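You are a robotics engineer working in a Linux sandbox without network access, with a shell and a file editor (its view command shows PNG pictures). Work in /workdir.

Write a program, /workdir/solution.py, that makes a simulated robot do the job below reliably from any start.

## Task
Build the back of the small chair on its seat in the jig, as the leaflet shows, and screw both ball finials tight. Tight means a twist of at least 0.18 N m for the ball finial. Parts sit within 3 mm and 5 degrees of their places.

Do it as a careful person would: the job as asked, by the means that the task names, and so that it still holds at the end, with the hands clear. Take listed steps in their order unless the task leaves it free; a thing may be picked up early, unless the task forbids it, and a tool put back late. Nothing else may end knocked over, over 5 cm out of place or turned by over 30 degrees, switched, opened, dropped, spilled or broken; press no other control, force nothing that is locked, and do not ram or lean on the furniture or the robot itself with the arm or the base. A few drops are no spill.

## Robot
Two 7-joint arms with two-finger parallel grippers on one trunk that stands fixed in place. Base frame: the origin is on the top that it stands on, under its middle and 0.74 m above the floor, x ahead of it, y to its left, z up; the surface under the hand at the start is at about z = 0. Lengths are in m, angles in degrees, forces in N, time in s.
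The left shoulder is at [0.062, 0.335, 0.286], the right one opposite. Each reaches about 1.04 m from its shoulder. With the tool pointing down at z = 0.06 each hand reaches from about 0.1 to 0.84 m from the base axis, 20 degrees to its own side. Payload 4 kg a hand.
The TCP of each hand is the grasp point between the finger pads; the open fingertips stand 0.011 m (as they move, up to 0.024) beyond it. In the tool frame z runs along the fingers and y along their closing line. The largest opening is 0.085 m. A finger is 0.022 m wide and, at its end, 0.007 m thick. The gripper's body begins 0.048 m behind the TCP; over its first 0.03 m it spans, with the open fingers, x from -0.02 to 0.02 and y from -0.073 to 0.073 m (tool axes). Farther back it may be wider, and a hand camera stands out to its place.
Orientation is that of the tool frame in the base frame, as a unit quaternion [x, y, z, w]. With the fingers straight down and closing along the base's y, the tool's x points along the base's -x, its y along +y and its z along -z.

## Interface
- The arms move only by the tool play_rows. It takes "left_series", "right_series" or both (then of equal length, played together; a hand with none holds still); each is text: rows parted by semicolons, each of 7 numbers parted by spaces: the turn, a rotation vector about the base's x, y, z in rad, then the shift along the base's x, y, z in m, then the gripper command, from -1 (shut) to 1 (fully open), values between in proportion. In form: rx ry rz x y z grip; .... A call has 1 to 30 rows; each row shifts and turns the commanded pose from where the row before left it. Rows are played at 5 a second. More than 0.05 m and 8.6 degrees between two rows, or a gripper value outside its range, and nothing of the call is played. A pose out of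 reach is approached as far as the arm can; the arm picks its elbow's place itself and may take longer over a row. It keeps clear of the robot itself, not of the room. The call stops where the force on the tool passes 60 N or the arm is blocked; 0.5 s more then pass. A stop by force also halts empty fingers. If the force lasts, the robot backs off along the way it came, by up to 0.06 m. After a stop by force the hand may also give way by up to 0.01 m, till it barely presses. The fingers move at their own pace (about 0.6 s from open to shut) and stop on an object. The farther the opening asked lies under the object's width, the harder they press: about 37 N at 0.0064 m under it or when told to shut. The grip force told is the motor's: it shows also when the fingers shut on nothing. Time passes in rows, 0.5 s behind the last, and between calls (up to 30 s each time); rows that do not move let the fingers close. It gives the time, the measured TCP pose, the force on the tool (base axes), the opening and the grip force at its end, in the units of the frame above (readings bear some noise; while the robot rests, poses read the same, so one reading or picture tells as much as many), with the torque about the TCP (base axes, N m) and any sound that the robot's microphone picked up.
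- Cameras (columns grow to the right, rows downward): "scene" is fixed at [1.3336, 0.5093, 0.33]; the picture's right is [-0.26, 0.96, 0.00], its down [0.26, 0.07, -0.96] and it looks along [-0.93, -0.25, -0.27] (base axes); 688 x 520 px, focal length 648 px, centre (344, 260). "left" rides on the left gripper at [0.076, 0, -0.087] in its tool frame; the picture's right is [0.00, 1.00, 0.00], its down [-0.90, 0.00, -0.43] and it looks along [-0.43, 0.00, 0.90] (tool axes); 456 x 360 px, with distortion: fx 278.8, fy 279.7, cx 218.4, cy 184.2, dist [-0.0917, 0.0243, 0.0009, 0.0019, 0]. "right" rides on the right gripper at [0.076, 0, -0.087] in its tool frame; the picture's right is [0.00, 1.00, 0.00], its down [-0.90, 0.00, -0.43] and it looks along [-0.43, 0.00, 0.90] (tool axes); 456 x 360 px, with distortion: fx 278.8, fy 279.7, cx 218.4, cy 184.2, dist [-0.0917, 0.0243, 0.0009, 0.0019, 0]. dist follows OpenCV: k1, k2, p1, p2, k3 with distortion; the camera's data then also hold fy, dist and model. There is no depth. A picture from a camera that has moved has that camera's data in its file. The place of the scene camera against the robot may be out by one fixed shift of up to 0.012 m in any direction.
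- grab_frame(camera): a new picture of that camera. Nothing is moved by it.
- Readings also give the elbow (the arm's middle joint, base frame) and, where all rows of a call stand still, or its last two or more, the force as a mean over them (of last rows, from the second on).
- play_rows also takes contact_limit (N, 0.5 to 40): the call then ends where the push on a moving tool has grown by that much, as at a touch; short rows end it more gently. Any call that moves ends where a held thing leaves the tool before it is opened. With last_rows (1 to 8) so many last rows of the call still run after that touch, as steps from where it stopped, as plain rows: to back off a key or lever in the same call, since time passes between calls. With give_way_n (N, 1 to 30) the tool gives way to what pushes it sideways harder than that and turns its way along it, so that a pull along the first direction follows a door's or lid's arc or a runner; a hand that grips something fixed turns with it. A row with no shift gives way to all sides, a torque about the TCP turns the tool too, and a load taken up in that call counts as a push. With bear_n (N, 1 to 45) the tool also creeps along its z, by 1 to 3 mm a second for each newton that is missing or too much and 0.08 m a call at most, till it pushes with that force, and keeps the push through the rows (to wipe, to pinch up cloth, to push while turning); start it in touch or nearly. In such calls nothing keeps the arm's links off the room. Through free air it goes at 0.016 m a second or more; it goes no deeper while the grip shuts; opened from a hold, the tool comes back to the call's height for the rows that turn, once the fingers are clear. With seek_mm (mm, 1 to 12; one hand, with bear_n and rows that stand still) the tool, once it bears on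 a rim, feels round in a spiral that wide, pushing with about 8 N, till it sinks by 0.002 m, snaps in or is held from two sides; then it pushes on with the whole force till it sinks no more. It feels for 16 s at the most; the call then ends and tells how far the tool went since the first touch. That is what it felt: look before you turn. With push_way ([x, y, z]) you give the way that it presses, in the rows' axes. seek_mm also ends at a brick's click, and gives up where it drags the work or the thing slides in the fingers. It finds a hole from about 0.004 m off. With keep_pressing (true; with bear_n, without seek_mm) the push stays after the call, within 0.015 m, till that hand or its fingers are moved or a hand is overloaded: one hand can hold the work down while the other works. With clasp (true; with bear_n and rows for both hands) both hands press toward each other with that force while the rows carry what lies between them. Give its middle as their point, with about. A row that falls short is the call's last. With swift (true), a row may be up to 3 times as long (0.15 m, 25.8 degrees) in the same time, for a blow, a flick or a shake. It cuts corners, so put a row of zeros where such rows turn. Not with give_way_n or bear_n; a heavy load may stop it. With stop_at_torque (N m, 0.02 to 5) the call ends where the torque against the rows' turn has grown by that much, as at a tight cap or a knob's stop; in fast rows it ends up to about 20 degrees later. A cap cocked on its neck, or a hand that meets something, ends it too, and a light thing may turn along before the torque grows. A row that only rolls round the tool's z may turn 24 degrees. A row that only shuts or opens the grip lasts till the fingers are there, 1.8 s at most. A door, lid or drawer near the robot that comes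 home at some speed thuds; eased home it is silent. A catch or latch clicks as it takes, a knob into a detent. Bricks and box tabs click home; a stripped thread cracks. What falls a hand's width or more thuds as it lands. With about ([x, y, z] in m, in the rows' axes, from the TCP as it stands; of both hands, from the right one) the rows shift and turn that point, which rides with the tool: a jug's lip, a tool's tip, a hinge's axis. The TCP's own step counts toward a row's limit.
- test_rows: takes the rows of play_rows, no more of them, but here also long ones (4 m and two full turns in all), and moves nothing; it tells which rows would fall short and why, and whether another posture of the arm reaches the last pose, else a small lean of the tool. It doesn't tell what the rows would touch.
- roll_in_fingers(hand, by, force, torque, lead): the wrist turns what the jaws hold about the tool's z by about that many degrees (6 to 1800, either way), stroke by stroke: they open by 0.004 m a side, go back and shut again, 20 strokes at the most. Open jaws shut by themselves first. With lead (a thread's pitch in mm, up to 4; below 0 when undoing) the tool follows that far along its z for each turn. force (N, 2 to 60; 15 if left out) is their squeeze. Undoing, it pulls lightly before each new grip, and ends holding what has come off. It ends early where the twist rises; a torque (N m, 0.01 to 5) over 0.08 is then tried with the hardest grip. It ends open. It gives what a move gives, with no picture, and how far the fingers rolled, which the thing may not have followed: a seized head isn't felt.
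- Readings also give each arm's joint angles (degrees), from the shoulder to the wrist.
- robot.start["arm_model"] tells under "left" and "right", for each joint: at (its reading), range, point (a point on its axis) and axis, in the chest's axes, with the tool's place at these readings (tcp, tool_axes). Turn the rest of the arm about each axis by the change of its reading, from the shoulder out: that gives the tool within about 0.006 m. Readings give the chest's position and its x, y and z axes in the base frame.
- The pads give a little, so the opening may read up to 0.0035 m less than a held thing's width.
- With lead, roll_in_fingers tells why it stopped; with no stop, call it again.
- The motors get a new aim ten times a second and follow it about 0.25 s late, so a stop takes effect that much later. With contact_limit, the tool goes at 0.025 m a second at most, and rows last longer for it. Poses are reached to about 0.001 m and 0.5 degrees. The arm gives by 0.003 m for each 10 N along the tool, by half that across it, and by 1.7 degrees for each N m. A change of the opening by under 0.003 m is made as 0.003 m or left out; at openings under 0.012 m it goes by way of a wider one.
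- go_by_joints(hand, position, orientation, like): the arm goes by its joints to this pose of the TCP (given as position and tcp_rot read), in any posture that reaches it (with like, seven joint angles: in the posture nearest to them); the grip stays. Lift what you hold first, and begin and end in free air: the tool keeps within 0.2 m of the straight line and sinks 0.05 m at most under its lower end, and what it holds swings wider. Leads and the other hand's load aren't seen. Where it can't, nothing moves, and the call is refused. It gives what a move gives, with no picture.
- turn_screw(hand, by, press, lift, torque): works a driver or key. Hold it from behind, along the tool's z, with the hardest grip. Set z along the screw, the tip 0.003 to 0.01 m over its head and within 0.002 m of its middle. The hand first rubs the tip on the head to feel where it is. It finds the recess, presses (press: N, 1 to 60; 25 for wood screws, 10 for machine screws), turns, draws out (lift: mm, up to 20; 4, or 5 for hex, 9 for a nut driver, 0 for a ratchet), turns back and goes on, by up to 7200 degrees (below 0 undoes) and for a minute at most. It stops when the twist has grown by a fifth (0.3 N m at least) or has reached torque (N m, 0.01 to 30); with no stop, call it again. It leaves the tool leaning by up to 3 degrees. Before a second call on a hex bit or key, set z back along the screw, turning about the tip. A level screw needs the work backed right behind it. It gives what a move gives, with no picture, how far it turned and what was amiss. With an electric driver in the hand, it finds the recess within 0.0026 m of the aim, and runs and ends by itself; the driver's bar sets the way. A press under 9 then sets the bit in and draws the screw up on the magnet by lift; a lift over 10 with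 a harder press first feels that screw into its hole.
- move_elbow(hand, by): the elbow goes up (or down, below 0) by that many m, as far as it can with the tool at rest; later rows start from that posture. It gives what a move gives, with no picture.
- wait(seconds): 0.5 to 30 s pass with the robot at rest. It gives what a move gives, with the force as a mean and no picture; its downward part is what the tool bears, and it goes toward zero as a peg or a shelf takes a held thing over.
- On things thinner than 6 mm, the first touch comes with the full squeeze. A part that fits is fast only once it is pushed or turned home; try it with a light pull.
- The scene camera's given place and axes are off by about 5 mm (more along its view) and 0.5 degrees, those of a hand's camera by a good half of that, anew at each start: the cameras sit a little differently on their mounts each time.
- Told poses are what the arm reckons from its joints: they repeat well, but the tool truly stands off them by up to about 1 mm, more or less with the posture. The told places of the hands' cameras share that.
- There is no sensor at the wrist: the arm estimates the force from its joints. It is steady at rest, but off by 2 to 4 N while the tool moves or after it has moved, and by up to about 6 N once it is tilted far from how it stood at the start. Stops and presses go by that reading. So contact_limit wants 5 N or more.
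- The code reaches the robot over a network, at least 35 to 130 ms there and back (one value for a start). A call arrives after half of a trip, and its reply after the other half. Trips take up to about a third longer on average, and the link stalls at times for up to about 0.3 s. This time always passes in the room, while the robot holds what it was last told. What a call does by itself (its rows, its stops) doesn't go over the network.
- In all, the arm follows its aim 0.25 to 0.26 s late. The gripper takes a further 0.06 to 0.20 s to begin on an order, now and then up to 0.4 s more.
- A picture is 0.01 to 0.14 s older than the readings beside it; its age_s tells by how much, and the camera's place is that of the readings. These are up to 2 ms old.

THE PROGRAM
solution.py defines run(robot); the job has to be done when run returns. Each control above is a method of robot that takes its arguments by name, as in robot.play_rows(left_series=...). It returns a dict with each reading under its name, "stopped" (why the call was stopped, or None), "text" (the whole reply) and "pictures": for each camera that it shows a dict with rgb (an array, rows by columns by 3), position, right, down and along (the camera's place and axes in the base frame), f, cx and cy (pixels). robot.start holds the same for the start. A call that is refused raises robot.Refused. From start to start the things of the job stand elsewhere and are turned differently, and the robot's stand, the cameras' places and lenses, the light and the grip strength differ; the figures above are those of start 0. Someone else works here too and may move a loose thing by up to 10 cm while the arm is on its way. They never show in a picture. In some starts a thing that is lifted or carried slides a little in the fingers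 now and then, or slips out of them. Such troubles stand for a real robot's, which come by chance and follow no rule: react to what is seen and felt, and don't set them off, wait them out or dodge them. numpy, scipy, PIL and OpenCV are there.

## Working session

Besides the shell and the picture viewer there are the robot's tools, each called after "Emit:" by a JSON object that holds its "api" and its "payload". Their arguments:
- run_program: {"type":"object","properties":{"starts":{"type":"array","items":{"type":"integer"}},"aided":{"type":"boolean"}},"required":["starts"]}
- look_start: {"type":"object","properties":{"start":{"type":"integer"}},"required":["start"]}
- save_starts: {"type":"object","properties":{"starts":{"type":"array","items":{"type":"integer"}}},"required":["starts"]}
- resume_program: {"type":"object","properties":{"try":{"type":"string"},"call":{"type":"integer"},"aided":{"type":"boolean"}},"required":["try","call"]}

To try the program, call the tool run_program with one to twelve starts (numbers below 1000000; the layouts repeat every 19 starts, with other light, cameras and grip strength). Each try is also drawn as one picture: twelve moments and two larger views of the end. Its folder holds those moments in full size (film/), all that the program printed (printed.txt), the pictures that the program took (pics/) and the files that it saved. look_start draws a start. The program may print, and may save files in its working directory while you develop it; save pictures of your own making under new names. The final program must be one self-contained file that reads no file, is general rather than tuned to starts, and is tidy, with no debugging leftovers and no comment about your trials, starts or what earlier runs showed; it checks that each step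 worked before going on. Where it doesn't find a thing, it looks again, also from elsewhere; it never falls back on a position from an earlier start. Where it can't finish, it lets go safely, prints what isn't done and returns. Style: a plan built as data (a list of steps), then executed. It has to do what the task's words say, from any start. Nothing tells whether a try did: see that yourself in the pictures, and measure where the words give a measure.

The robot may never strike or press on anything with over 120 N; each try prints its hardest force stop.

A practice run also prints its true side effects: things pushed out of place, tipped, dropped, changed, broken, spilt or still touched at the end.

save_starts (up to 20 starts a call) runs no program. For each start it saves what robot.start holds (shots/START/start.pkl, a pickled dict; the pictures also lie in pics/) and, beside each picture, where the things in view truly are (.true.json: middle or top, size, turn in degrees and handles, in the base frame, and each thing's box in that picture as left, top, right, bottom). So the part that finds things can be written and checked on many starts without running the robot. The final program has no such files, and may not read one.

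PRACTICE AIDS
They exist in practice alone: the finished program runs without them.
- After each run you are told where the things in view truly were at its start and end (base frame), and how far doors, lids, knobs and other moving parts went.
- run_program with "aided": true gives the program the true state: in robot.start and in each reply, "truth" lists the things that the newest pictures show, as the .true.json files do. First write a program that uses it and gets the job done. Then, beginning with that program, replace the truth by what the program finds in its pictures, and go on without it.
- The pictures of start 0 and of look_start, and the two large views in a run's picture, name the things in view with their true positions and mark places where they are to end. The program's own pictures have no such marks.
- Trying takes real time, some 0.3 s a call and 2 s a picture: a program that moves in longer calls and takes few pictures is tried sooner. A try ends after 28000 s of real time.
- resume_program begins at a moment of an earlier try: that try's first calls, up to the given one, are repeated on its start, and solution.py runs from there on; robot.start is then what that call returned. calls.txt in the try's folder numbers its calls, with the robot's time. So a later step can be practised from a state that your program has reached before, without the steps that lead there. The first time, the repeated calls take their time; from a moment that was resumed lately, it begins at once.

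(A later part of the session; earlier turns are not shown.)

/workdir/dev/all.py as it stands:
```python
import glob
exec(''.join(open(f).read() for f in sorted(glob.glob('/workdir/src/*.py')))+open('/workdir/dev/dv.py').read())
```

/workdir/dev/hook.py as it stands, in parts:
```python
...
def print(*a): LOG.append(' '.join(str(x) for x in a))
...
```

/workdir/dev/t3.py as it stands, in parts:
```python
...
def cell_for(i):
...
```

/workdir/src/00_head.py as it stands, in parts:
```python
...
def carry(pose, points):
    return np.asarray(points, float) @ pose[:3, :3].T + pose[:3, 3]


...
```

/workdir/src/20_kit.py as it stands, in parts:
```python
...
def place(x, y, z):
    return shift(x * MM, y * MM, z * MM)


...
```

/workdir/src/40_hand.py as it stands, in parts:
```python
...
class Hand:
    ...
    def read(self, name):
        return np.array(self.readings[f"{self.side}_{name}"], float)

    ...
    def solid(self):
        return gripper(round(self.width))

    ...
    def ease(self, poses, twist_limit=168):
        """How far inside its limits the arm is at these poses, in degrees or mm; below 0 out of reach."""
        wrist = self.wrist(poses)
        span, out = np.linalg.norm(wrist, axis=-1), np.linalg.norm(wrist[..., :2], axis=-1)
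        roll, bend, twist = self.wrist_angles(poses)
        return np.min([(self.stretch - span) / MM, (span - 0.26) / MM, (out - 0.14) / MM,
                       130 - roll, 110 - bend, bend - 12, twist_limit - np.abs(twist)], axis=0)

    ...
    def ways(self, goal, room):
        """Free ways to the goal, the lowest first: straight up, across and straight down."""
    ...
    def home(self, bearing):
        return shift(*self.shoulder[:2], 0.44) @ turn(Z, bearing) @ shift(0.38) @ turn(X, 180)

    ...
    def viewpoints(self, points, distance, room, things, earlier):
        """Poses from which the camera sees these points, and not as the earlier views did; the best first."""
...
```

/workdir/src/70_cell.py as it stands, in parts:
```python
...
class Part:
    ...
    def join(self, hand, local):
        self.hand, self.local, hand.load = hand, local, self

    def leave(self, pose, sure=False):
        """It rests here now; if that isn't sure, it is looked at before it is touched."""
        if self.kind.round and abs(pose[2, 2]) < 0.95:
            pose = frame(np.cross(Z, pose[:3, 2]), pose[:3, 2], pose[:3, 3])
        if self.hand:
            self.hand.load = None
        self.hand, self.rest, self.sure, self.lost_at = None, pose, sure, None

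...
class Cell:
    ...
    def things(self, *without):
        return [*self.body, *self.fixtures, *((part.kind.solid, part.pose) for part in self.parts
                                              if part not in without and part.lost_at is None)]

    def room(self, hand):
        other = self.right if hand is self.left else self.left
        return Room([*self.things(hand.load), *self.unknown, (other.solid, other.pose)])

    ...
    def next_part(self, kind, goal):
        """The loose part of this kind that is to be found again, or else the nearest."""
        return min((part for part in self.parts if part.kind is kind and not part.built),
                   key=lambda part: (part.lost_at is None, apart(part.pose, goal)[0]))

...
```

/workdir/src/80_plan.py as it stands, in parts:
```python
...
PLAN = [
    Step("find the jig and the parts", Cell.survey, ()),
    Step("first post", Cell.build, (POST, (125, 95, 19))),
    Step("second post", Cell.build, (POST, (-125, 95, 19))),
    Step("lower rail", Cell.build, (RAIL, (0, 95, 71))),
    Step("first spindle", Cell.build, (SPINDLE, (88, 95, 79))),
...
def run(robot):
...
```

Emit:
{"api": "run_program", "payload": {"starts": [2,3,5,8], "aided": true}}

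```text
start 2: the program ran to its end; ended at 575 s after 336 calls; force stops 0; side effects: none; picture: runs/027_start2/film.png
truly, at the start (base frame, m): chair post middle [0.12, -0.05, 0.123], turned 45.0 degrees; chair post middle [0.17, 0.0, 0.123], turned 45.0 degrees; lower back rail middle [0.609, 0.279, 0.01], turned 137.0 degrees; turned spindle middle [0.144, -0.117, 0.084], turned 45.0 degrees; turned spindle middle [0.175, -0.086, 0.084], turned 45.0 degrees; turned spindle middle [0.206, -0.055, 0.084], turned 45.0 degrees; turned spindle middle [0.238, -0.024, 0.084], turned 45.0 degrees; vase splat middle [0.24, -0.12, 0.084], turned 45.0 degrees; arched crest rail middle [0.63, 0.374, 0.023], turned -38.0 degrees; ball finial middle [0.719, 0.418, 0.013], turned 37.0 degrees; ball finial middle [0.664, 0.483, 0.013], turned -148.0 degrees; small chair seat middle [0.431, 0.134, 0.025], turned 45.0 degrees; leaflet middle [0.414, 0.607, 0.133], turned 55.0 degrees
truly, at the end (base frame, m): chair post middle [0.276, 0.113, 0.136], turned 45.0 degrees; chair post middle [0.452, 0.29, 0.136], turned 45.0 degrees; lower back rail middle [0.364, 0.201, 0.081], turned 45.0 degrees; turned spindle middle [0.144, -0.117, 0.084], turned 45.0 degrees; turned spindle middle [0.175, -0.086, 0.084], turned 45.0 degrees; turned spindle middle [0.705, 0.284, 0.008], turned 49.0 degrees; vase splat middle [0.24, -0.12, 0.084], turned 45.0 degrees; arched crest rail middle [0.631, 0.374, 0.023], turned -38.0 degrees; ball finial middle [0.719, 0.418, 0.013], turned 37.0 degrees; ball finial middle [0.664, 0.483, 0.013], turned -148.0 degrees; small chair seat middle [0.431, 0.134, 0.025], turned 45.0 degrees; leaflet middle [0.414, 0.607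, 0.133], turned 55.0 degrees
second spindle: there is no way to grasp the spindle | second spindle: there is no way to grasp the spindle | second spindle: there is no way to grasp the spindle | second spindle: there is no way to grasp the spindle | second spindle: there is no way to grasp the spindle | second spindle: there is no way to grasp the spindle | second spindle: there is no way to grasp the spindle | second spindle: there is no way to grasp the spindle | not done: second spindle, third spindle, fourth spindle, splat, crest rail, first finial,

start 3: the program ran to its end; ended at 1177 s after 522 calls; force stops 0; side effects: none; picture: runs/027_start3/film.png
truly, at the start (base frame, m): chair post middle [0.12, -0.05, 0.123], turned 45.0 degrees; chair post middle [0.17, 0.0, 0.123], turned 45.0 degrees; lower back rail middle [0.601, 0.3, 0.01], turned 132.0 degrees; turned spindle middle [0.144, -0.117, 0.084], turned 45.0 degrees; turned spindle middle [0.175, -0.086, 0.084], turned 45.0 degrees; turned spindle middle [0.206, -0.055, 0.084], turned 45.0 degrees; turned spindle middle [0.238, -0.024, 0.084], turned 45.0 degrees; vase splat middle [0.24, -0.12, 0.084], turned 45.0 degrees; arched crest rail middle [0.664, 0.336, 0.023], turned 139.0 degrees; ball finial middle [0.64, 0.457, 0.013], turned 57.0 degrees; ball finial middle [0.829, 0.41, 0.013], turned -98.0 degrees; leaflet middle [0.39, 0.497, 0.133], turned 48.0 degrees; small chair seat middle [0.431, 0.134, 0.025], turned 45.0 degrees
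truly, at the end (base frame, m): chair post middle [0.276, 0.113, 0.136], turned 43.0 degrees; chair post middle [0.452, 0.29, 0.136], turned 44.0 degrees; lower back rail middle [0.364, 0.201, 0.081], turned 45.0 degrees; turned spindle middle [0.302, 0.139, 0.151], turned -142.0 degrees; turned spindle middle [0.327, 0.165, 0.151], turned 16.0 degrees; turned spindle middle [0.401, 0.238, 0.151], turned -171.0 degrees; turned spindle middle [0.426, 0.264, 0.151], turned 38.0 degrees; vase splat middle [0.364, 0.201, 0.151], turned 45.0 degrees; arched crest rail middle [0.364, 0.202, 0.235], turned -135.0 degrees; ball finial middle [0.452, 0.29, 0.261], turned -6.0 degrees; ball finial middle [0.276, 0.113, 0.261], turned -30.0 degrees; small chair seat middle [0.431, 0.134, 0.025], turned 45.0 degrees
first finial: the finial slipped out of the fingers

start 5: the program ran to its end; ended at 3166 s after 1797 calls; force stops 0; side effects: none; picture: runs/027_start5/film.png
truly, at the start (base frame, m): chair post middle [0.049, -0.12, 0.123], turned 45.0 degrees; chair post middle [0.099, -0.071, 0.123], turned 45.0 degrees; lower back rail middle [0.514, 0.211, 0.01], turned 136.0 degrees; turned spindle middle [0.074, -0.188, 0.084], turned 45.0 degrees; turned spindle middle [0.105, -0.157, 0.084], turned 45.0 degrees; turned spindle middle [0.136, -0.126, 0.084], turned 45.0 degrees; turned spindle middle [0.167, -0.095, 0.084], turned 45.0 degrees; vase splat middle [0.17, -0.191, 0.084], turned 45.0 degrees; arched crest rail middle [0.566, 0.251, 0.023], turned 139.0 degrees; ball finial middle [0.63, 0.368, 0.013], turned -116.0 degrees; ball finial middle [0.606, 0.303, 0.013], turned 65.0 degrees; small chair seat middle [0.361, 0.064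, 0.025], turned 45.0 degrees; leaflet middle [0.38, 0.546, 0.133], turned 57.0 degrees
truly, at the end (base frame, m): chair post middle [0.205, 0.042, 0.136], turned 135.0 degrees; chair post middle [0.382, 0.219, 0.136], turned 45.0 degrees; lower back rail middle [0.294, 0.13, 0.081], turned -135.0 degrees; turned spindle middle [0.232, 0.068, 0.151], turned 60.0 degrees; turned spindle middle [0.257, 0.094, 0.151], turned -150.0 degrees; turned spindle middle [0.33, 0.167, 0.151], turned 77.0 degrees; turned spindle middle [0.466, 0.231, 0.026], turned -79.0 degrees; vase splat middle [0.17, -0.191, 0.084], turned 45.0 degrees; arched crest rail middle [0.566, 0.251, 0.023], turned 139.0 degrees; ball finial middle [0.63, 0.368, 0.013], turned -116.0 degrees; ball finial middle [0.606, 0.303, 0.013], turned 65.0 degrees
nd did not arrive: out of reach | lower rail: the left hand did not arrive: out of reach | third spindle: the spindle does not go in | fourth spindle: the left hand finds no free way | splat: the left hand did not arrive: out of reach | splat: the left hand finds no free way | splat: the left hand finds no free way | splat: the left hand finds no free way | splat: the left hand finds no free way | splat: the left hand finds no free way | splat: the left hand finds no free way | splat: the left hand finds no free way | not done: splat, crest rail, first finial, second finial, look the back over

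start 8: the program ran to its end; ended at 1421 s after 693 calls; force stops 0; side effects: none; picture: runs/027_start8/film.png
truly, at the start (base frame, m): chair post middle [0.12, -0.049, 0.123], turned 45.0 degrees; chair post middle [0.17, 0.0, 0.123], turned 45.0 degrees; lower back rail middle [0.625, 0.277, 0.01], turned -32.0 degrees; turned spindle middle [0.144, -0.117, 0.084], turned 45.0 degrees; turned spindle middle [0.175, -0.086, 0.084], turned 45.0 degrees; turned spindle middle [0.206, -0.055, 0.084], turned 45.0 degrees; turned spindle middle [0.238, -0.024, 0.084], turned 45.0 degrees; vase splat middle [0.24, -0.12, 0.084], turned 45.0 degrees; arched crest rail middle [0.646, 0.397, 0.023], turned 131.0 degrees; ball finial middle [0.644, 0.518, 0.013], turned -59.0 degrees; ball finial middle [0.776, 0.441, 0.013], turned -72.0 degrees; leaflet middle [0.362, 0.521, 0.133], turned 44.0 degrees; small chair seat middle [0.431, 0.134, 0.025], turned 45.0 degrees
truly, at the end (base frame, m): chair post middle [0.276, 0.113, 0.136], turned 45.0 degrees; chair post middle [0.453, 0.29, 0.136], turned 43.0 degrees; lower back rail middle [0.364, 0.202, 0.081], turned -135.0 degrees; turned spindle middle [0.302, 0.139, 0.151], turned -157.0 degrees; turned spindle middle [0.328, 0.165, 0.151], turned -15.0 degrees; turned spindle middle [0.401, 0.238, 0.151], turned 1.0 degrees; turned spindle middle [0.426, 0.264, 0.151], turned 31.0 degrees; vase splat middle [0.364, 0.202, 0.151], turned 45.0 degrees; arched crest rail middle [0.364, 0.202, 0.235], turned -135.0 degrees; ball finial middle [0.453, 0.29, 0.261], turned 104.0 degrees; ball finial middle [0.013, 0.232, 0.013], turned 88.0 degrees
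he left hand did not arrive: out of reach | first spindle: the spindle slipped out of the fingers | first spindle: the left hand did not arrive: out of reach | second finial: the finial is no longer where it was | second finial: the left hand finds no free way | second finial: the left hand finds no free way | second finial: the left hand finds no free way | second finial: the left hand finds no free way | second finial: the left hand finds no free way | second finial: the left hand finds no free way | second finial: the left hand finds no free way | not done: second finial, look the back over
```

```bash
cd /workdir; sed -n '9,200p' runs/027_start3/log.txt | grep -v "^done\|go_by_j" | cut -c1-140
```

```text
   [66 123s] picked post tilt 0 cost 0.0 open 38 width 16.3
   [71 132s] watch q0.71 n324 seen [0.  0.  1.7] 1.1 MOVED err[-0.2 -1.9  1.7] tilt0/1
   [75 142s] lower (0, 0) h 0.1 of 18 w 16.3
   [80 145s] inspect q0.78 n342 off [ 0.4 -1.7  0.2] err[ 0.1 -0.8 -2.2] tilt0/0
   [87 158s] picked post tilt 0 cost 0.0 open 38 width 12.0
   [91 163s] watch q0.78 n324 seen [ -1.1  -1.  -24.4] 0.0 MOVED err[1.8 1.2 0.3] tilt1/0
   [98 173s] lower (0, 0) h 15.3 of 18 w 12.0
   [103 179s] lower (2.5, 0) h 18.4 of 18 w 12.0
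   [106 184s] lower (-2.5, 0) h 18.0 of 18 w 12.0
   [113 191s] lower (0, 2.5) h 17.9 of 18 w 12.0
   [117 197s] lower (0, -2.5) h 17.9 of 18 w 12.0
   [123 206s] lower (2.5, 2.5) h -1.1 of 18 w 12.0
   [128 210s] inspect q0.83 n363 off [ 0.2 -1.6  0.1] err[ 0.1 -0.2 -2.1] tilt0/0
   [140 230s] confirm lower rail True q0.80 n798 err[ 0.3 -0.6  0. ] tilt0/0
   [151 248s] picked lower rail tilt 0 cost 0.5 open 52 width 30.0
   [158 261s] watch q0.69 n266 seen [ 0.   0.  -1.5] 0.4  err[-0.3 -0.4  1.5] tilt0/0
   [165 282s] lower (0, 0) h 0.8 of 181 w 30.0
   [170 286s] inspect q0.73 n379 off [ 0.2 -0.7  0.3] err[-0.3 -0.6 -0.2] tilt0/0
   [181 304s] picked spindle tilt 0 cost 0.0 open 34 width 12.0
   [186 312s] watch q0.71 n235 seen [-1.2 -0.7  1.5] 0.8  err[ 1.6  0.5 -0.1] tilt0/0
   [190 321s] lower (0, 0) h -3.3 of 12 w 12.0
   [195 325s] inspect q0.74 n261 off [ 0.4 -0.7  0.1] err[ 1.3  0.5 -1.2] tilt0/0
   [206 340s] picked spindle tilt 0 cost 0.0 open 34 width 12.0
   [211 348s] watch q0.71 n240 seen [-1.2 -0.3 -4.9] 0.5 MOVED err[-0.  -0.6 -5.1] tilt0/0
   [216 358s] lower (0, 0) h -8.0 of 12 w 12.0
   [221 364s] lower (2.5, 0) h -7.9 of 12 w 12.0
   [226 370s] lower (-2.5, 0) h 3.5 of 12 w 12.0
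   [231 374s] inspect q0.79 n260 off [ 0.8 -1.1  0.3] err[-0.5  0.1 -1.6] tilt0/0
   [240 390s] picked spindle tilt 0 cost 0.0 open 34 width 12.0
   [245 397s] watch q0.78 n235 seen [-0.9 -0.2 -0.7] 0.0  err[ 1.9 -0.4 -0. ] tilt0/0
   [250 407s] lower (0, 0) h -2.5 of 12 w 12.0
   [255 410s] inspect q0.85 n258 off [0.4 0.4 0.1] err[ 0.4 -0.6 -0.1] tilt0/0
   [263 423s] picked spindle tilt 0 cost 0.0 open 34 width 12.0
   [268 434s] watch q0.78 n237 seen [0.9 0.5 0.4] 0.3  err[-0.5 -0.9 -0.5] tilt0/0
   [275 446s] lower (0, 0) h -3.0 of 12 w 12.0
   [280 449s] inspect q0.87 n232 off [ 0.5 -0.1  0.2] err[ 0.8 -0.6 -0.6] tilt0/0
   [291 468s] picked splat tilt 0 cost 0.0 open 30 width 7.9
   [296 478s] watch q0.72 n225 seen [0.8 0.8 0.7] 0.2  err[ 1.   0.1 -0. ] tilt0/0
   [300 486s] lower (0, 0) h -0.9 of 12 w 7.9
   [305 490s] inspect q0.65 n211 off [0.4 1.8 0.3] err[1.8 0.6 1.3] tilt0/0
   [317 511s] confirm crest rail True q0.89 n624 err[ 0.9 -0.7  0. ] tilt0/0
   [328 525s] picked crest rail tilt 0 cost 0.0 open 44 width 22.1
   [335 539s] watch q0.78 n207 seen [ 0.9  0.9 -0.8] 0.4  err[ 0.2  0.1 -0.1] tilt0/0
   [341 552s] lower (0, 0) h -0.0 of 40 w 22.1
   [346 555s] inspect q0.76 n316 off [ 0.2 -0.5  0.2] err[ 0.6 -0.8 -0.2] tilt0/0
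   [358 579s] confirm finial True q0.93 n256 err[ 1.2  0.  -0.3] tilt83/81
   [366 589s] picked finial tilt 21 cost 0.9 open 49 width 26.4
   [368] STOP stopped in row 28 (left hand): the held thing left the tool; the commanded pose is now the measured one
   [368 596s] follow failed 36 goal [0.45 0.3  0.33] [ 0.43 -0.75 -0.5 ] miss [73.2 36.6 21.3] 28.3 q [-6. 68. -2. 42. 15. 87. 35.] [-39.  1
first finial: the finial slipped out of the fingers
   [383 617s] search finial [('0.91', 339)]
   [392 631s] confirm finial True q0.86 n247 err[ 0.3 -0.6 -0.3] tilt90/81
   [400 642s] picked finial tilt 21 cost 1.2 open 49 width 26.4
   [408 661s] watch q0.66 n131 seen [-0.6  1.   0.3] 1.5  err[ 1.2 -2.  -0.4] tilt9/0
   [411 668s] lower (0, 5.5) h 4.4 of 4 w 26.4
   [415 672s] lower (0, 0) h 4.1 of 4 w 26.0
   [422 678s] lower (2.5, 0) h 0.3 of 4 w 26.0
   [427 682s] inspect q0.76 n162 off [0.5 6.5 0. ] err[-0.4 -0.   0.2] tilt0/0
   [438] roll_in_fingers None fingers rolled: 960.0 | strokes: 6
   [439] roll_in_fingers None fingers rolled: 720.0 | strokes: 5
   [440] roll_in_fingers the twist at the wrist rose to the torque asked for fingers rolled: 508.0 | strokes: 5 | stopped: the twist at the 
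   [442] STOP stopped in row 3 (left hand): the torque grew by the amount asked; the commanded pose is now the measured one
   [442 883s] screw True q7 134 w 26.0
   [447 886s] inspect q0.71 n152 off [0.2 0.3 0.1] err[-0.1 -0.5 -0. ] tilt0/0
   [461 914s] confirm finial True q0.86 n256 err[ 0.1 -0.2 -0.3] tilt83/81
   [469 924s] picked finial tilt 21 cost 0.7 open 49 width 26.4
   [476 940s] watch q0.85 n78 seen [-0.1 -0.2 -0. ] 0.9  err[ 0.3 -0.4  0.1] tilt2/0
   [482 949s] lower (0, 5.5) h 4.3 of 4 w 26.4
   [485 953s] lower (0, 0) h 0.0 of 4 w 26.4
   [490 956s] inspect q0.78 n148 off [0.4 6.5 0.1] err[-0.2  0.3  0.1] tilt0/0
   [500] roll_in_fingers None fingers rolled: 938.0 | strokes: 6
   [501] roll_in_fingers None fingers rolled: 900.0 | strokes: 6
   [502] roll_in_fingers the twist at the wrist rose to the torque asked for fingers rolled: 322.0 | strokes: 4 | stopped: the twist at the 
   [504] STOP stopped in row 2 (left hand): the torque grew by the amount asked; the commanded pose is now the measured one
   [504 1144s] screw True q7 92 w 26.0
   [509 1148s] inspect q0.77 n153 off [ 0.5 -0.1  0.1] err[ 0.5 -0.3 -0.4] tilt0/0
   [522 1177s] end; cpu 42
```

```bash
cd /workdir; sed -n '9,200p' runs/027_start2/log.txt | grep -v "^done\|go_by_j" | cut -c1-150 | tail -n +12 | head -24; echo; grep -v "^done\|go_by_j\|lower (\|watch\|inspect" runs/027_start8/log.txt | cut -c1-290 | sed -n '8,60p'
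```

```text
   [142 263s] lower (0, 0) h 0.2 of 181 w 30.0
   [147 266s] inspect q0.67 n374 off [0.4 0.3 0.2] err[-0.4 -0.3  0.2] tilt0/0
   [159 288s] picked spindle tilt 0 cost 0.0 open 34 width 11.9
   [164 296s] watch q0.62 n238 seen [ 0.6  0.4 -1.9] 0.3  err[-0.9  0.   0.6] tilt0/0
   [169 306s] lower (0, 0) h -3.4 of 12 w 11.9
   [174 310s] inspect q0.62 n261 off [ 0.7 -1.1  0.4] err[-0.5  0.1 -1.6] tilt0/0
   [182 323s] picked spindle tilt 0 cost 0.0 open 34 width 11.9
   [187 332s] watch q0.68 n240 seen [-2.8 -0.8 -5.2] 1.2 MOVED err[ 0.3  0.3 -3.9] tilt0/0
   [192 342s] lower (0, 0) h -7.8 of 12 w 11.9
   [199 350s] lower (2.5, 0) h 4.0 of 12 w 11.9
   [216 374s] confirm spindle False q0.23 n388 err[-24.8 -26.1  -0.5] tilt0/0
   [232 400s] search spindle []
   [262 435s] search spindle [('0.93', 631)]
   [272 458s] confirm spindle True q0.85 n441 err[-0.5 -0.2 -0.3] tilt92/92
   [272 458s] inspect q0.85 n441 off [ 307.8 -216.4   91.7] err[-0.5 -0.2 -0.3] tilt92/92
second spindle: there is no way to grasp the spindle
   [284 479s] confirm spindle True q0.88 n437 err[-0.3 -0.4 -0.3] tilt92/92
second spindle: there is no way to grasp the spindle
   [292 494s] confirm spindle True q0.91 n436 err[-0.4 -0.1 -0.3] tilt92/92
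second spindle: there is no way to grasp the spindle
   [301 514s] confirm spindle True q0.91 n442 err[-0.5 -0.2 -0.3] tilt92/92
second spindle: there is no way to grasp the spindle
   [310 527s] confirm spindle True q0.89 n440 err[-0.3 -0.1 -0.3] tilt92/92
second spindle: there is no way to grasp the spindle

   [69 122s] picked post tilt 0 cost 0.0 open 38 width 16.3
   [108 179s] picked post tilt 0 cost 0.0 open 38 width 16.3
   [147 236s] confirm lower rail True q0.81 n798 err[-0.4 -0.5  0. ] tilt0/0
   [155 248s] picked lower rail tilt 0 cost 0.2 open 52 width 30.1
   [190 342s] follow failed 24 goal [0.37 0.2  0.26] [-0. -0. -1.] miss [ 0.2  0.2 -6.7] 0.3 q [ 20.  26.  -4. 126.   4.  27. -72.] [ 18.   7.  -5. 110.   1.  63. -68.] min ease 17 : [[1.0, 0.0, 0.0], [0.0, 1.0, 0.0], [0.0, 0.0, 1.0]]
lower rail: the left hand did not arrive: out of reach
   [210 377s] confirm lower rail True q0.82 n798 err[-0.6 -0.2  0. ] tilt0/0
   [218 389s] picked lower rail tilt 0 cost 0.2 open 52 width 30.1
   [247 446s] picked spindle tilt 0 cost 0.0 open 34 width 11.5
   [250] STOP stopped in row 24 (left hand): the held thing left the tool; the commanded pose is now the measured one
   [250 458s] follow failed 73 goal [0.43 0.26 0.26] [ 0.  0. -1.] miss [-20.8 -88.6  -1.7] 55.1 q [  52.   22.  -14.  107.    6.   51. -130.] [ -3.  15. -34. 100.   9.  67.  61.] min ease 41 heard: thud | stopped in row 24 (left hand): the held thing left the tool; the commanded pose is n
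first spindle: the spindle slipped out of the fingers
   [269 498s] search spindle [('0.72', 577)]
   [278 511s] confirm spindle True q0.81 n433 err[-0.2 -0.4 -0.3] tilt92/92
   [289 532s] picked spindle tilt 47 cost 3.9 open 34 width 12.0
   [310 568s] follow failed 3 goal [0.41 0.25 0.22] [ 0.5  0.5 -0.7] miss [-0.5  0.1 -5. ] 0.6 q [  65.   23.   17.  130.   57.   48. -141.] [  64.   17.   16.  127.   53.   54. -132.] min ease 38 : [[1.0, 0.0, 0.0], [0.0, 1.0, 0.0], [0.0, 0.0, 1.0]]
first spindle: the left hand did not arrive: out of reach
   [324 589s] confirm spindle True q0.83 n385 err[-0.1 -0.  -1.2] tilt0/0
   [334 604s] picked spindle tilt 0 cost 0.0 open 34 width 11.5
   [361 644s] picked spindle tilt 0 cost 0.0 open 34 width 11.5
   [387 681s] picked spindle tilt 0 cost 0.0 open 34 width 11.5
   [414 728s] picked splat tilt 0 cost 0.0 open 30 width 8.0
   [442 775s] confirm crest rail True q0.86 n608 err[-0.4  0.2  0. ] tilt0/0
   [453 789s] picked crest rail tilt 0 cost 0.0 open 44 width 22.1
   [484 848s] confirm finial True q0.84 n247 err[-0.2 -0.1 -0.3] tilt83/81
   [494 863s] picked finial tilt 21 cost 1.5 open 49 width 26.4
   [533] roll_in_fingers None fingers rolled: 890.0 | strokes: 6
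   [534] roll_in_fingers None fingers rolled: 900.0 | strokes: 6
   [535] roll_in_fingers None fingers rolled: 720.0 | strokes: 5
   [536] roll_in_fingers the twist at the wrist rose to the torque asked for fingers rolled: 204.0 | strokes: 4 | stopped: the twist at the wrist rose to the torque asked for
   [538] STOP stopped in row 12 (left hand): the torque grew by the amount asked; the commanded pose is now the measured one
   [538 1164s] screw True q7 43 w 25.6
   [556 1194s] confirm finial True q0.78 n253 err[-0.4  0.3 -0.3] tilt83/81
second finial: the finial is no longer where it was
   [572 1221s] confirm finial False q0.07 n244 err[ 13.6 -79.7  -0.3] tilt81/81
   [586 1249s] search finial [('0.91', 319)]
   [596 1269s] confirm finial True q0.86 n249 err[-0.2  0.3 -0.3] tilt81/81
   [604 1284s] picked finial tilt 9 cost 0.3 open 49 width 26.4
   [626 1318s] confirm finial True q0.90 n251 err[ 0.2 -0.4 -0.3] tilt90/81
   [635 1331s] picked finial tilt 36 cost 1.8 open 49 width 26.4
second finial: the left hand finds no free way
second finial: the left hand finds no free way
second finial: the left hand finds no free way
second finial: the left hand finds no free way
second finial: the left hand finds no free way
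second finial: the left hand finds no free way
second finial: the left hand finds no free way
not done: second finial, look the back over
   [693 1421s] end; cpu 55
```

```bash
cd /workdir; awk '/\[155 /,/\[235 /' runs/027_start8/log.txt | cut -c1-130 | head -20; echo ...; awk '/\[289 /,/\[324 /' runs/027_start8/log.txt | cut -c1-130; echo ...;  awk '/\[626 /,/\[693 /' runs/027_start8/log.txt | cut -c1-250 | head -16
```

```text
   [155 248s] picked lower rail tilt 0 cost 0.2 open 52 width 30.1
   [162 262s] watch q0.73 n252 seen [-0.3 -0.3 -0.6] 0.6  err[-0.2 -1.   0.2] tilt0/0
   [172 287s] lower (0, 0) h -10.8 of 181 w 29.6
   [182 313s] lower (2.5, 0) h -14.6 of 181 w 29.6
   [189 336s] lower (-2.5, 0) h -23.1 of 181 w 29.6
   [190 342s] follow failed 24 goal [0.37 0.2  0.26] [-0. -0. -1.] miss [ 0.2  0.2 -6.7] 0.3 q [ 20.  26.  -4. 126.   4.  27. -72.
lower rail: the left hand did not arrive: out of reach
   [196 358s] lower (0, 0) h -3.6 of 0 w 29.6
   [210 377s] confirm lower rail True q0.82 n798 err[-0.6 -0.2  0. ] tilt0/0
   [218 389s] picked lower rail tilt 0 cost 0.2 open 52 width 30.1
   [225 402s] watch q0.74 n254 seen [-0.1 -0.1 -3.6] 0.2 MOVED err[-0.  -0.5 -0.5] tilt0/0
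   [231 423s] lower (0, 0) h -1.6 of 181 w 30.1
   [236 427s] inspect q0.72 n372 off [0.3 2.1 0.7] err[-0.8  0.2  0.4] tilt0/1
done: lower rail
   [247 446s] picked spindle tilt 0 cost 0.0 open 34 width 11.5
   [250] STOP stopped in row 24 (left hand): the held thing left the tool; the commanded pose is now the measured one
   [250 458s] follow failed 73 goal [0.43 0.26 0.26] [ 0.  0. -1.] miss [-20.8 -88.6  -1.7] 55.1 q [  52.   22.  -14.  107.    6. 
first spindle: the spindle slipped out of the fingers
   [269 498s] search spindle [('0.72', 577)]
   [278 511s] confirm spindle True q0.81 n433 err[-0.2 -0.4 -0.3] tilt92/92
...
   [289 532s] picked spindle tilt 47 cost 3.9 open 34 width 12.0
   [296 547s] watch q0.62 n227 seen [2.3 2.3 0.9] 1.3  err[-1.1 -1.5  0.8] tilt2/0
   [300 554s] lower (0, 0) h 12.5 of 12 w 11.5
   [308 565s] lower (2.5, 0) h -22.7 of 12 w 12.5
   [310 568s] follow failed 3 goal [0.41 0.25 0.22] [ 0.5  0.5 -0.7] miss [-0.5  0.1 -5. ] 0.6 q [  65.   23.   17.  130.   57.   
first spindle: the left hand did not arrive: out of reach
   [324 589s] confirm spindle True q0.83 n385 err[-0.1 -0.  -1.2] tilt0/0
...
   [626 1318s] confirm finial True q0.90 n251 err[ 0.2 -0.4 -0.3] tilt90/81
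   [635 1331s] picked finial tilt 36 cost 1.8 open 49 width 26.4
   [642 1346s] watch q0.66 n76 seen [0.4 0.  0.4] 1.6  err[-0.9  0.1  0.7] tilt9/0
   [645 1352s] lower (0, 5.5) h 4.5 of 4 w 26.9
   [651 1358s] lower (0, 0) h 3.9 of 4 w 26.4
   [654 1362s] lower (2.5, 0) h 3.7 of 4 w 26.4
   [657 1366s] lower (-2.5, 0) h 2.6 of 4 w 26.4
   [661 1370s] lower (0, 2.5) h 2.3 of 4 w 26.4
   [665 1375s] lower (0, -2.5) h 2.2 of 4 w 26.4
   [672 1382s] lower (2.5, 2.5) h 2.2 of 4 w 26.4
   [677 1387s] lower (2.5, -2.5) h 1.5 of 4 w 26.4
   [686] go_by_joints None 
   [687] go_by_joints None 
second finial: the left hand finds no free way
   [688] go_by_joints None 
second finial: the left hand finds no free way
```

```bash
cd /workdir; grep -v "^done\|go_by_j\|test_rows" runs/027_start5/log.txt | python3 -c "
import sys,re
out=[];run=[]
for l in sys.stdin.read().split('\n')[8:]:
    m=re.match(r'\s+\[(\d+) \d+s\] lower .* h (\S+) of (\d+)',l)
    if m: run.append(m[2]); n=m[1]; continue
    if run: out.append('   [%s] lower '%n+' '.join(run)); run=[]
    out.append(l[:150])
print('\n'.join(out[:75]))"
```

```text
   [72 126s] watch q0.59 n333 seen [ 0.5 -0.5  0.2] 0.3  err[-0.7 -0.3  1.3] tilt0/0
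   [158] lower -9.1 8.9 8.9 8.7 8.9 8.9 9.1 8.9 8.7 8.8 7.9 9.1 9.0 8.7 8.8 8.8
   [162 247s] watch q0.55 n320 seen [-2.3  2.3  3.7] 0.1 MOVED err[ 2.7 -2.9 -5.3] tilt3/0
   [252] lower 12.4 12.5 12.4 12.3 12.5 12.6 12.5 12.3 12.7 12.8 12.3 12.6 12.6 12.5 12.7 12.6
first post: the post does not go in
   [446] lower 16.1 15.9 15.5 15.7 15.2 15.3 15.2 15.0 12.6 12.7 12.3 12.7 12.7 12.6 12.4 11.2 11.1 12.8 12.5 12.5 12.5 12.6 12.6 12.6 12.4 12.8 12.4 12.9 12.7 12.7 12.7 11.1
   [468 658s] search post [('0.77', 608), ('0.77', 607)]
   [480 677s] confirm post True q0.81 n523 err[ 0.7  1.2 -1.9] tilt0/0
   [487 686s] picked post tilt 0 cost 0.0 open 38 width 16.4
   [494 700s] watch q0.68 n321 seen [0.2 0.2 2.6] 0.6  err[-0.1  0.5 -1.9] tilt0/0
   [530] lower -10.0 -9.8 7.9 7.6 -10.0
   [535 750s] inspect q0.72 n359 off [ 0.7 -1.6  0.1] err[-0.7  0.8 -2.1] tilt0/0
   [542 763s] picked post tilt 0 cost 0.0 open 38 width 16.4
   [546 768s] watch q0.63 n347 seen [ 0.5 -0.5 -3.2] 0.1 MOVED err[-0.7  0.9 -2.5] tilt0/0
   [550] lower 4.1
   [566 797s] confirm post False q0.25 n531 err[ -4.5  21.  -12.5] tilt10/0
   [579 819s] search post [('0.82', 716)]
   [589 838s] confirm post True q0.78 n544 err[-0.7  1.4 -1.3] tilt10/10
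   [589 838s] inspect q0.78 n544 off [20.  13.1 11.2] err[-0.7  1.4 -1.3] tilt10/10
   [597 852s] picked post tilt 10 cost 0.9 open 38 width 16.0
   [603 858s] watch q0.62 n368 seen [-0.1  0.1 -7.4] 0.6 MOVED err[-1.   0.9 -8.3] tilt0/0
   [609] lower -3.9
   [614 872s] inspect q0.73 n367 off [ 0.2 -0.3  0.3] err[ 0.4  1.1 -0.8] tilt0/0
   [625 889s] confirm lower rail True q0.75 n798 err[-0.6 -0.2  0. ] tilt0/0
   [634 905s] picked lower rail tilt 0 cost 2.3 open 39 width 30.0
   [641 917s] watch q0.70 n259 seen [ 0.3  0.3 -1.3] 0.4  err[-0.8 -0.1  0. ] tilt0/0
   [647] lower -24.4
   [648 944s] follow failed 24 goal [0.29 0.13 0.26] [-0. -0. -1.] miss [ 0.6  0.1 -5.6] 0.2 q [ 17.  28. -29. 130.  29.  28.  66.] [ -1.   6. -44. 11
lower rail: the left hand did not arrive: out of reach
   [655] lower -3.1
   [670 985s] confirm lower rail True q0.75 n798 err[ 0.  -0.5  0. ] tilt0/0
   [678 1000s] picked lower rail tilt 0 cost 3.3 open 52 width 30.0
   [686 1022s] watch q0.74 n261 seen [-0.3 -0.4 -2. ] 0.1  err[0.2 0.8 0.2] tilt0/0
   [692] lower -23.1
   [693 1050s] follow failed 24 goal [0.32 0.16 0.26] [ 0.  0. -1.] miss [ 0.4  0.5 -6.1] 0.2 q [ 37.  24.   7. 129.  -7.  27. 110.] [ 39.   4.   7. 1
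lower rail: the left hand did not arrive: out of reach
   [703] lower -8.9
   [718 1106s] confirm lower rail True q0.76 n782 err[0.3 0.1 0. ] tilt0/0
   [727 1120s] picked lower rail tilt 0 cost 4.9 open 39 width 30.0
   [734 1133s] watch q0.77 n270 seen [ 0.3  0.3 -1.3] 0.2  err[-0.6 -0.4 -0.3] tilt0/0
   [764] lower -23.4 -23.8 -24.5 -24.5
   [765 1230s] follow failed 24 goal [0.25 0.09 0.26] [ 0.  0. -1.] miss [ 0.4 -0.9 -5.2] 0.2 q [ 64.  24.  16. 130. -14.  27. -82.] [ 71.   3.  21. 1
lower rail: the left hand did not arrive: out of reach
   [773] lower -9.9
   [788 1275s] confirm lower rail True q0.76 n793 err[-0.3 -0.5  0. ] tilt0/0
   [799 1291s] picked lower rail tilt 0 cost 4.3 open 39 width 30.0
   [801] STOP stopped in row 12 (left hand): the held thing left the tool; the commanded pose is now the measured one
   [801 1294s] follow failed 79 goal [0.32 0.16 0.33] [ 0.  0. -1.] miss [229.5  22.5 -15.6] 88.2 q [  34.   47.   30.   92.  -29.   49. -130.] [  36.
lower rail: the lower rail slipped out of the fingers
   [815 1313s] search lower rail []
   [845 1346s] search lower rail [('0.82', 1067), ('0.80', 1067)]
   [854 1361s] confirm lower rail True q0.75 n779 err[-1.1 -0.   0. ] tilt0/0
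   [862 1372s] picked lower rail tilt 0 cost 3.8 open 39 width 30.0
   [869 1387s] watch q0.70 n264 seen [-0.2 -0.2 -1.2] 0.0  err[-1.2  0.4 -0.1] tilt0/0
   [878] lower -23.7
   [879 1417s] follow failed 24 goal [0.27 0.11 0.26] [-0. -0. -1.] miss [ 0.   0.5 -6.1] 0.2 q [  37.   24.  -12.  130.   10.   26. -102.] [ 32.   4.
lower rail: the left hand did not arrive: out of reach
   [887] lower -8.5
   [901 1454s] confirm lower rail True q0.69 n798 err[-1.  -0.6  0. ] tilt0/0
   [908 1466s] picked lower rail tilt 0 cost 3.8 open 39 width 30.0
   [915 1478s] watch q0.78 n266 seen [ 1.2  1.2 -2.1] 0.1  err[-0.9 -0.1  1.4] tilt0/0
   [921] lower -24.0
   [922 1506s] follow failed 24 goal [0.32 0.16 0.26] [ 0.  0. -1.] miss [ 0.3  0.5 -6.5] 0.3 q [ 19.  26. -20. 129.  20.  27.  81.] [  7.   5. -29. 1
lower rail: the left hand did not arrive: out of reach
   [932] lower -7.7
   [946 1543s] confirm lower rail True q0.74 n773 err[-0.6  0.1  0. ] tilt0/0
   [955 1556s] picked lower rail tilt 0 cost 3.7 open 39 width 30.0
   [962 1571s] watch q0.73 n261 seen [-0.4 -0.4 -0.8] 0.1  err[-0.6  0.4 -0.5] tilt1/0
   [1072] lower -23.6 -24.5 -24.8 -30.4 -30.8 -29.2 -30.9 91.4 90.6 90.3 90.3 90.1 89.9 90.5 90.5 -30.9
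   [1076 1902s] watch q0.31 n311 seen [ -0.2  -0.1 -14. ] 0.7  err[ -0.3   1.2 -49.8] tilt1/0
   [1175] lower -29.7 -31.1 -31.9 90.3 -29.1 -30.3 -31.5 -29.6 -29.8 90.4 118.7 90.2 90.5 90.5 90.5 -31.5
   [1180 2223s] inspect q0.75 n318 off [ 0.3 -0.9  0.4] err[ 0.5  1.5 -0.5] tilt0/0
   [1189 2240s] picked spindle tilt 0 cost 0.0 open 34 width 12.0
   [1194 2248s] watch q0.64 n257 seen [ 0.1  0.1 -0.3] 0.7  err[-0.5  0.7 -0.4] tilt1/0
   [1206] lower 12.0 11.9 -3.9
```

```bash
cd /workdir; sed -n '676,694p' runs/027_start8/calls.txt | tr '\n' ';'; cat > /tmp/a.py <<'E'
import sys; sys.argv=['x','[]']
exec(open('dev/t3.py').read())
c=cell_for(8)
for step in PLAN[1:-1]:
    k,spot=step.arguments[:2]; g=c.jig@place(*spot); p=c.next_part(k,g); p.leave(g); p.built=True
h=c.left; pts=carry(p.pose,p.kind.solid.skin[::10])
V=h.viewpoints(pts,0.185,c.room(h),c.things(p),[]); print(len(V))
h.aim=h.home(-40)
for v in V[:6]: print(v[:3,3],v[:3,2],h.ease(v),len(list(itertools.islice(h.ways(v,c.room(h)),3))))
E
python3 /tmp/a.py;  grep -v "^done\|go_by_j" runs/027_start5/log.txt | grep -n "splat\|fourth\|third" | head; grep -v "^done\|go_by_j\|lower (" runs/027_start5/log.txt | tail -n 42 | cut -c1-220 | awk 'NR<=3 || NR%5==0'
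```

```text
676 1385.0 s play_rows;677 1386.8 s play_rows;678 1387.8 s play_rows;679 1389.1 s play_rows;680 1390.3 s play_rows;681 1390.4 s grab_frame;682 1390.5 s grab_frame;683 1390.7 s test_rows;684 1395.1 s play_rows;685 1396.7 s play_rows;686 1401.5 s go_by_joints;687 1403.7 s go_by_joints;688 1406.6 s go_by_joints;689 1409.4 s go_by_joints;690 1412.4 s go_by_joints;691 1415.3 s go_by_joints;692 1418.3 s go_by_joints;693 1421.3 s go_by_joints;27
[0.3  0.11 0.36] [ 0.  0. -1.] 27.59632956296082 0
[0.3  0.13 0.36] [ 0.  0. -1.] 27.648108567467986 0
[0.29 0.14 0.36] [ 0.  0. -1.] 27.625351439167716 0
[0.27 0.11 0.36] [ 0.34  0.   -0.94] 37.112360688484 0
[0.33 0.14 0.34] [-0.3  -0.17 -0.94] 19.91508679833153 0
[0.27 0.12 0.36] [ 0.3  -0.17 -0.94] 15.539466883954674 0
238:third spindle: the spindle does not go in
259:fourth spindle: the left hand finds no free way
264:   [1738 3048s] picked splat tilt 0 cost 0.0 open 30 width 8.0
268:splat: the left hand did not arrive: out of reach
271:   [1778 3121s] search splat [('0.65', 481), ('0.63', 483)]
275:splat: the left hand finds no free way
276:splat: the left hand finds no free way
277:splat: the left hand finds no free way
278:splat: the left hand finds no free way
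279:splat: the left hand finds no free way
   [1387 2549s] watch q0.76 n263 seen [ 1.   3.8 -2.1] 0.4  err[-1.1 -0.2  0.9] tilt0/0
   [1476 2666s] watch q0.45 n257 seen [ -0.8  -3.2 -34.3] 1.4  err[ -0.9   0.2 -37.9] tilt1/0
third spindle: the spindle does not go in
   [1609 2856s] search spindle [('0.68', 583)]
   [1676 2956s] watch q0.76 n249 seen [-2.2 -2.3 -0.8] 2.2  err[1.1 2.  1. ] tilt3/0
   [1697] test_rows: left hand would fall short: row 17, 18 (row 17: the arm would meet the other arm; short by 0.008 m and 0.0 degrees; no clear posture reaches the last pose from 
   [1705] test_rows: left hand would fall short: row 27 (row 27: the arm would meet the other arm; short by 0.045 m and 0.0 degrees; no clear posture reaches the last pose from here
   [1738 3048s] picked splat tilt 0 cost 0.0 open 30 width 8.0
   [1778 3121s] search splat [('0.65', 481), ('0.63', 483)]
splat: the left hand finds no free way
splat: the left hand finds no free way
```

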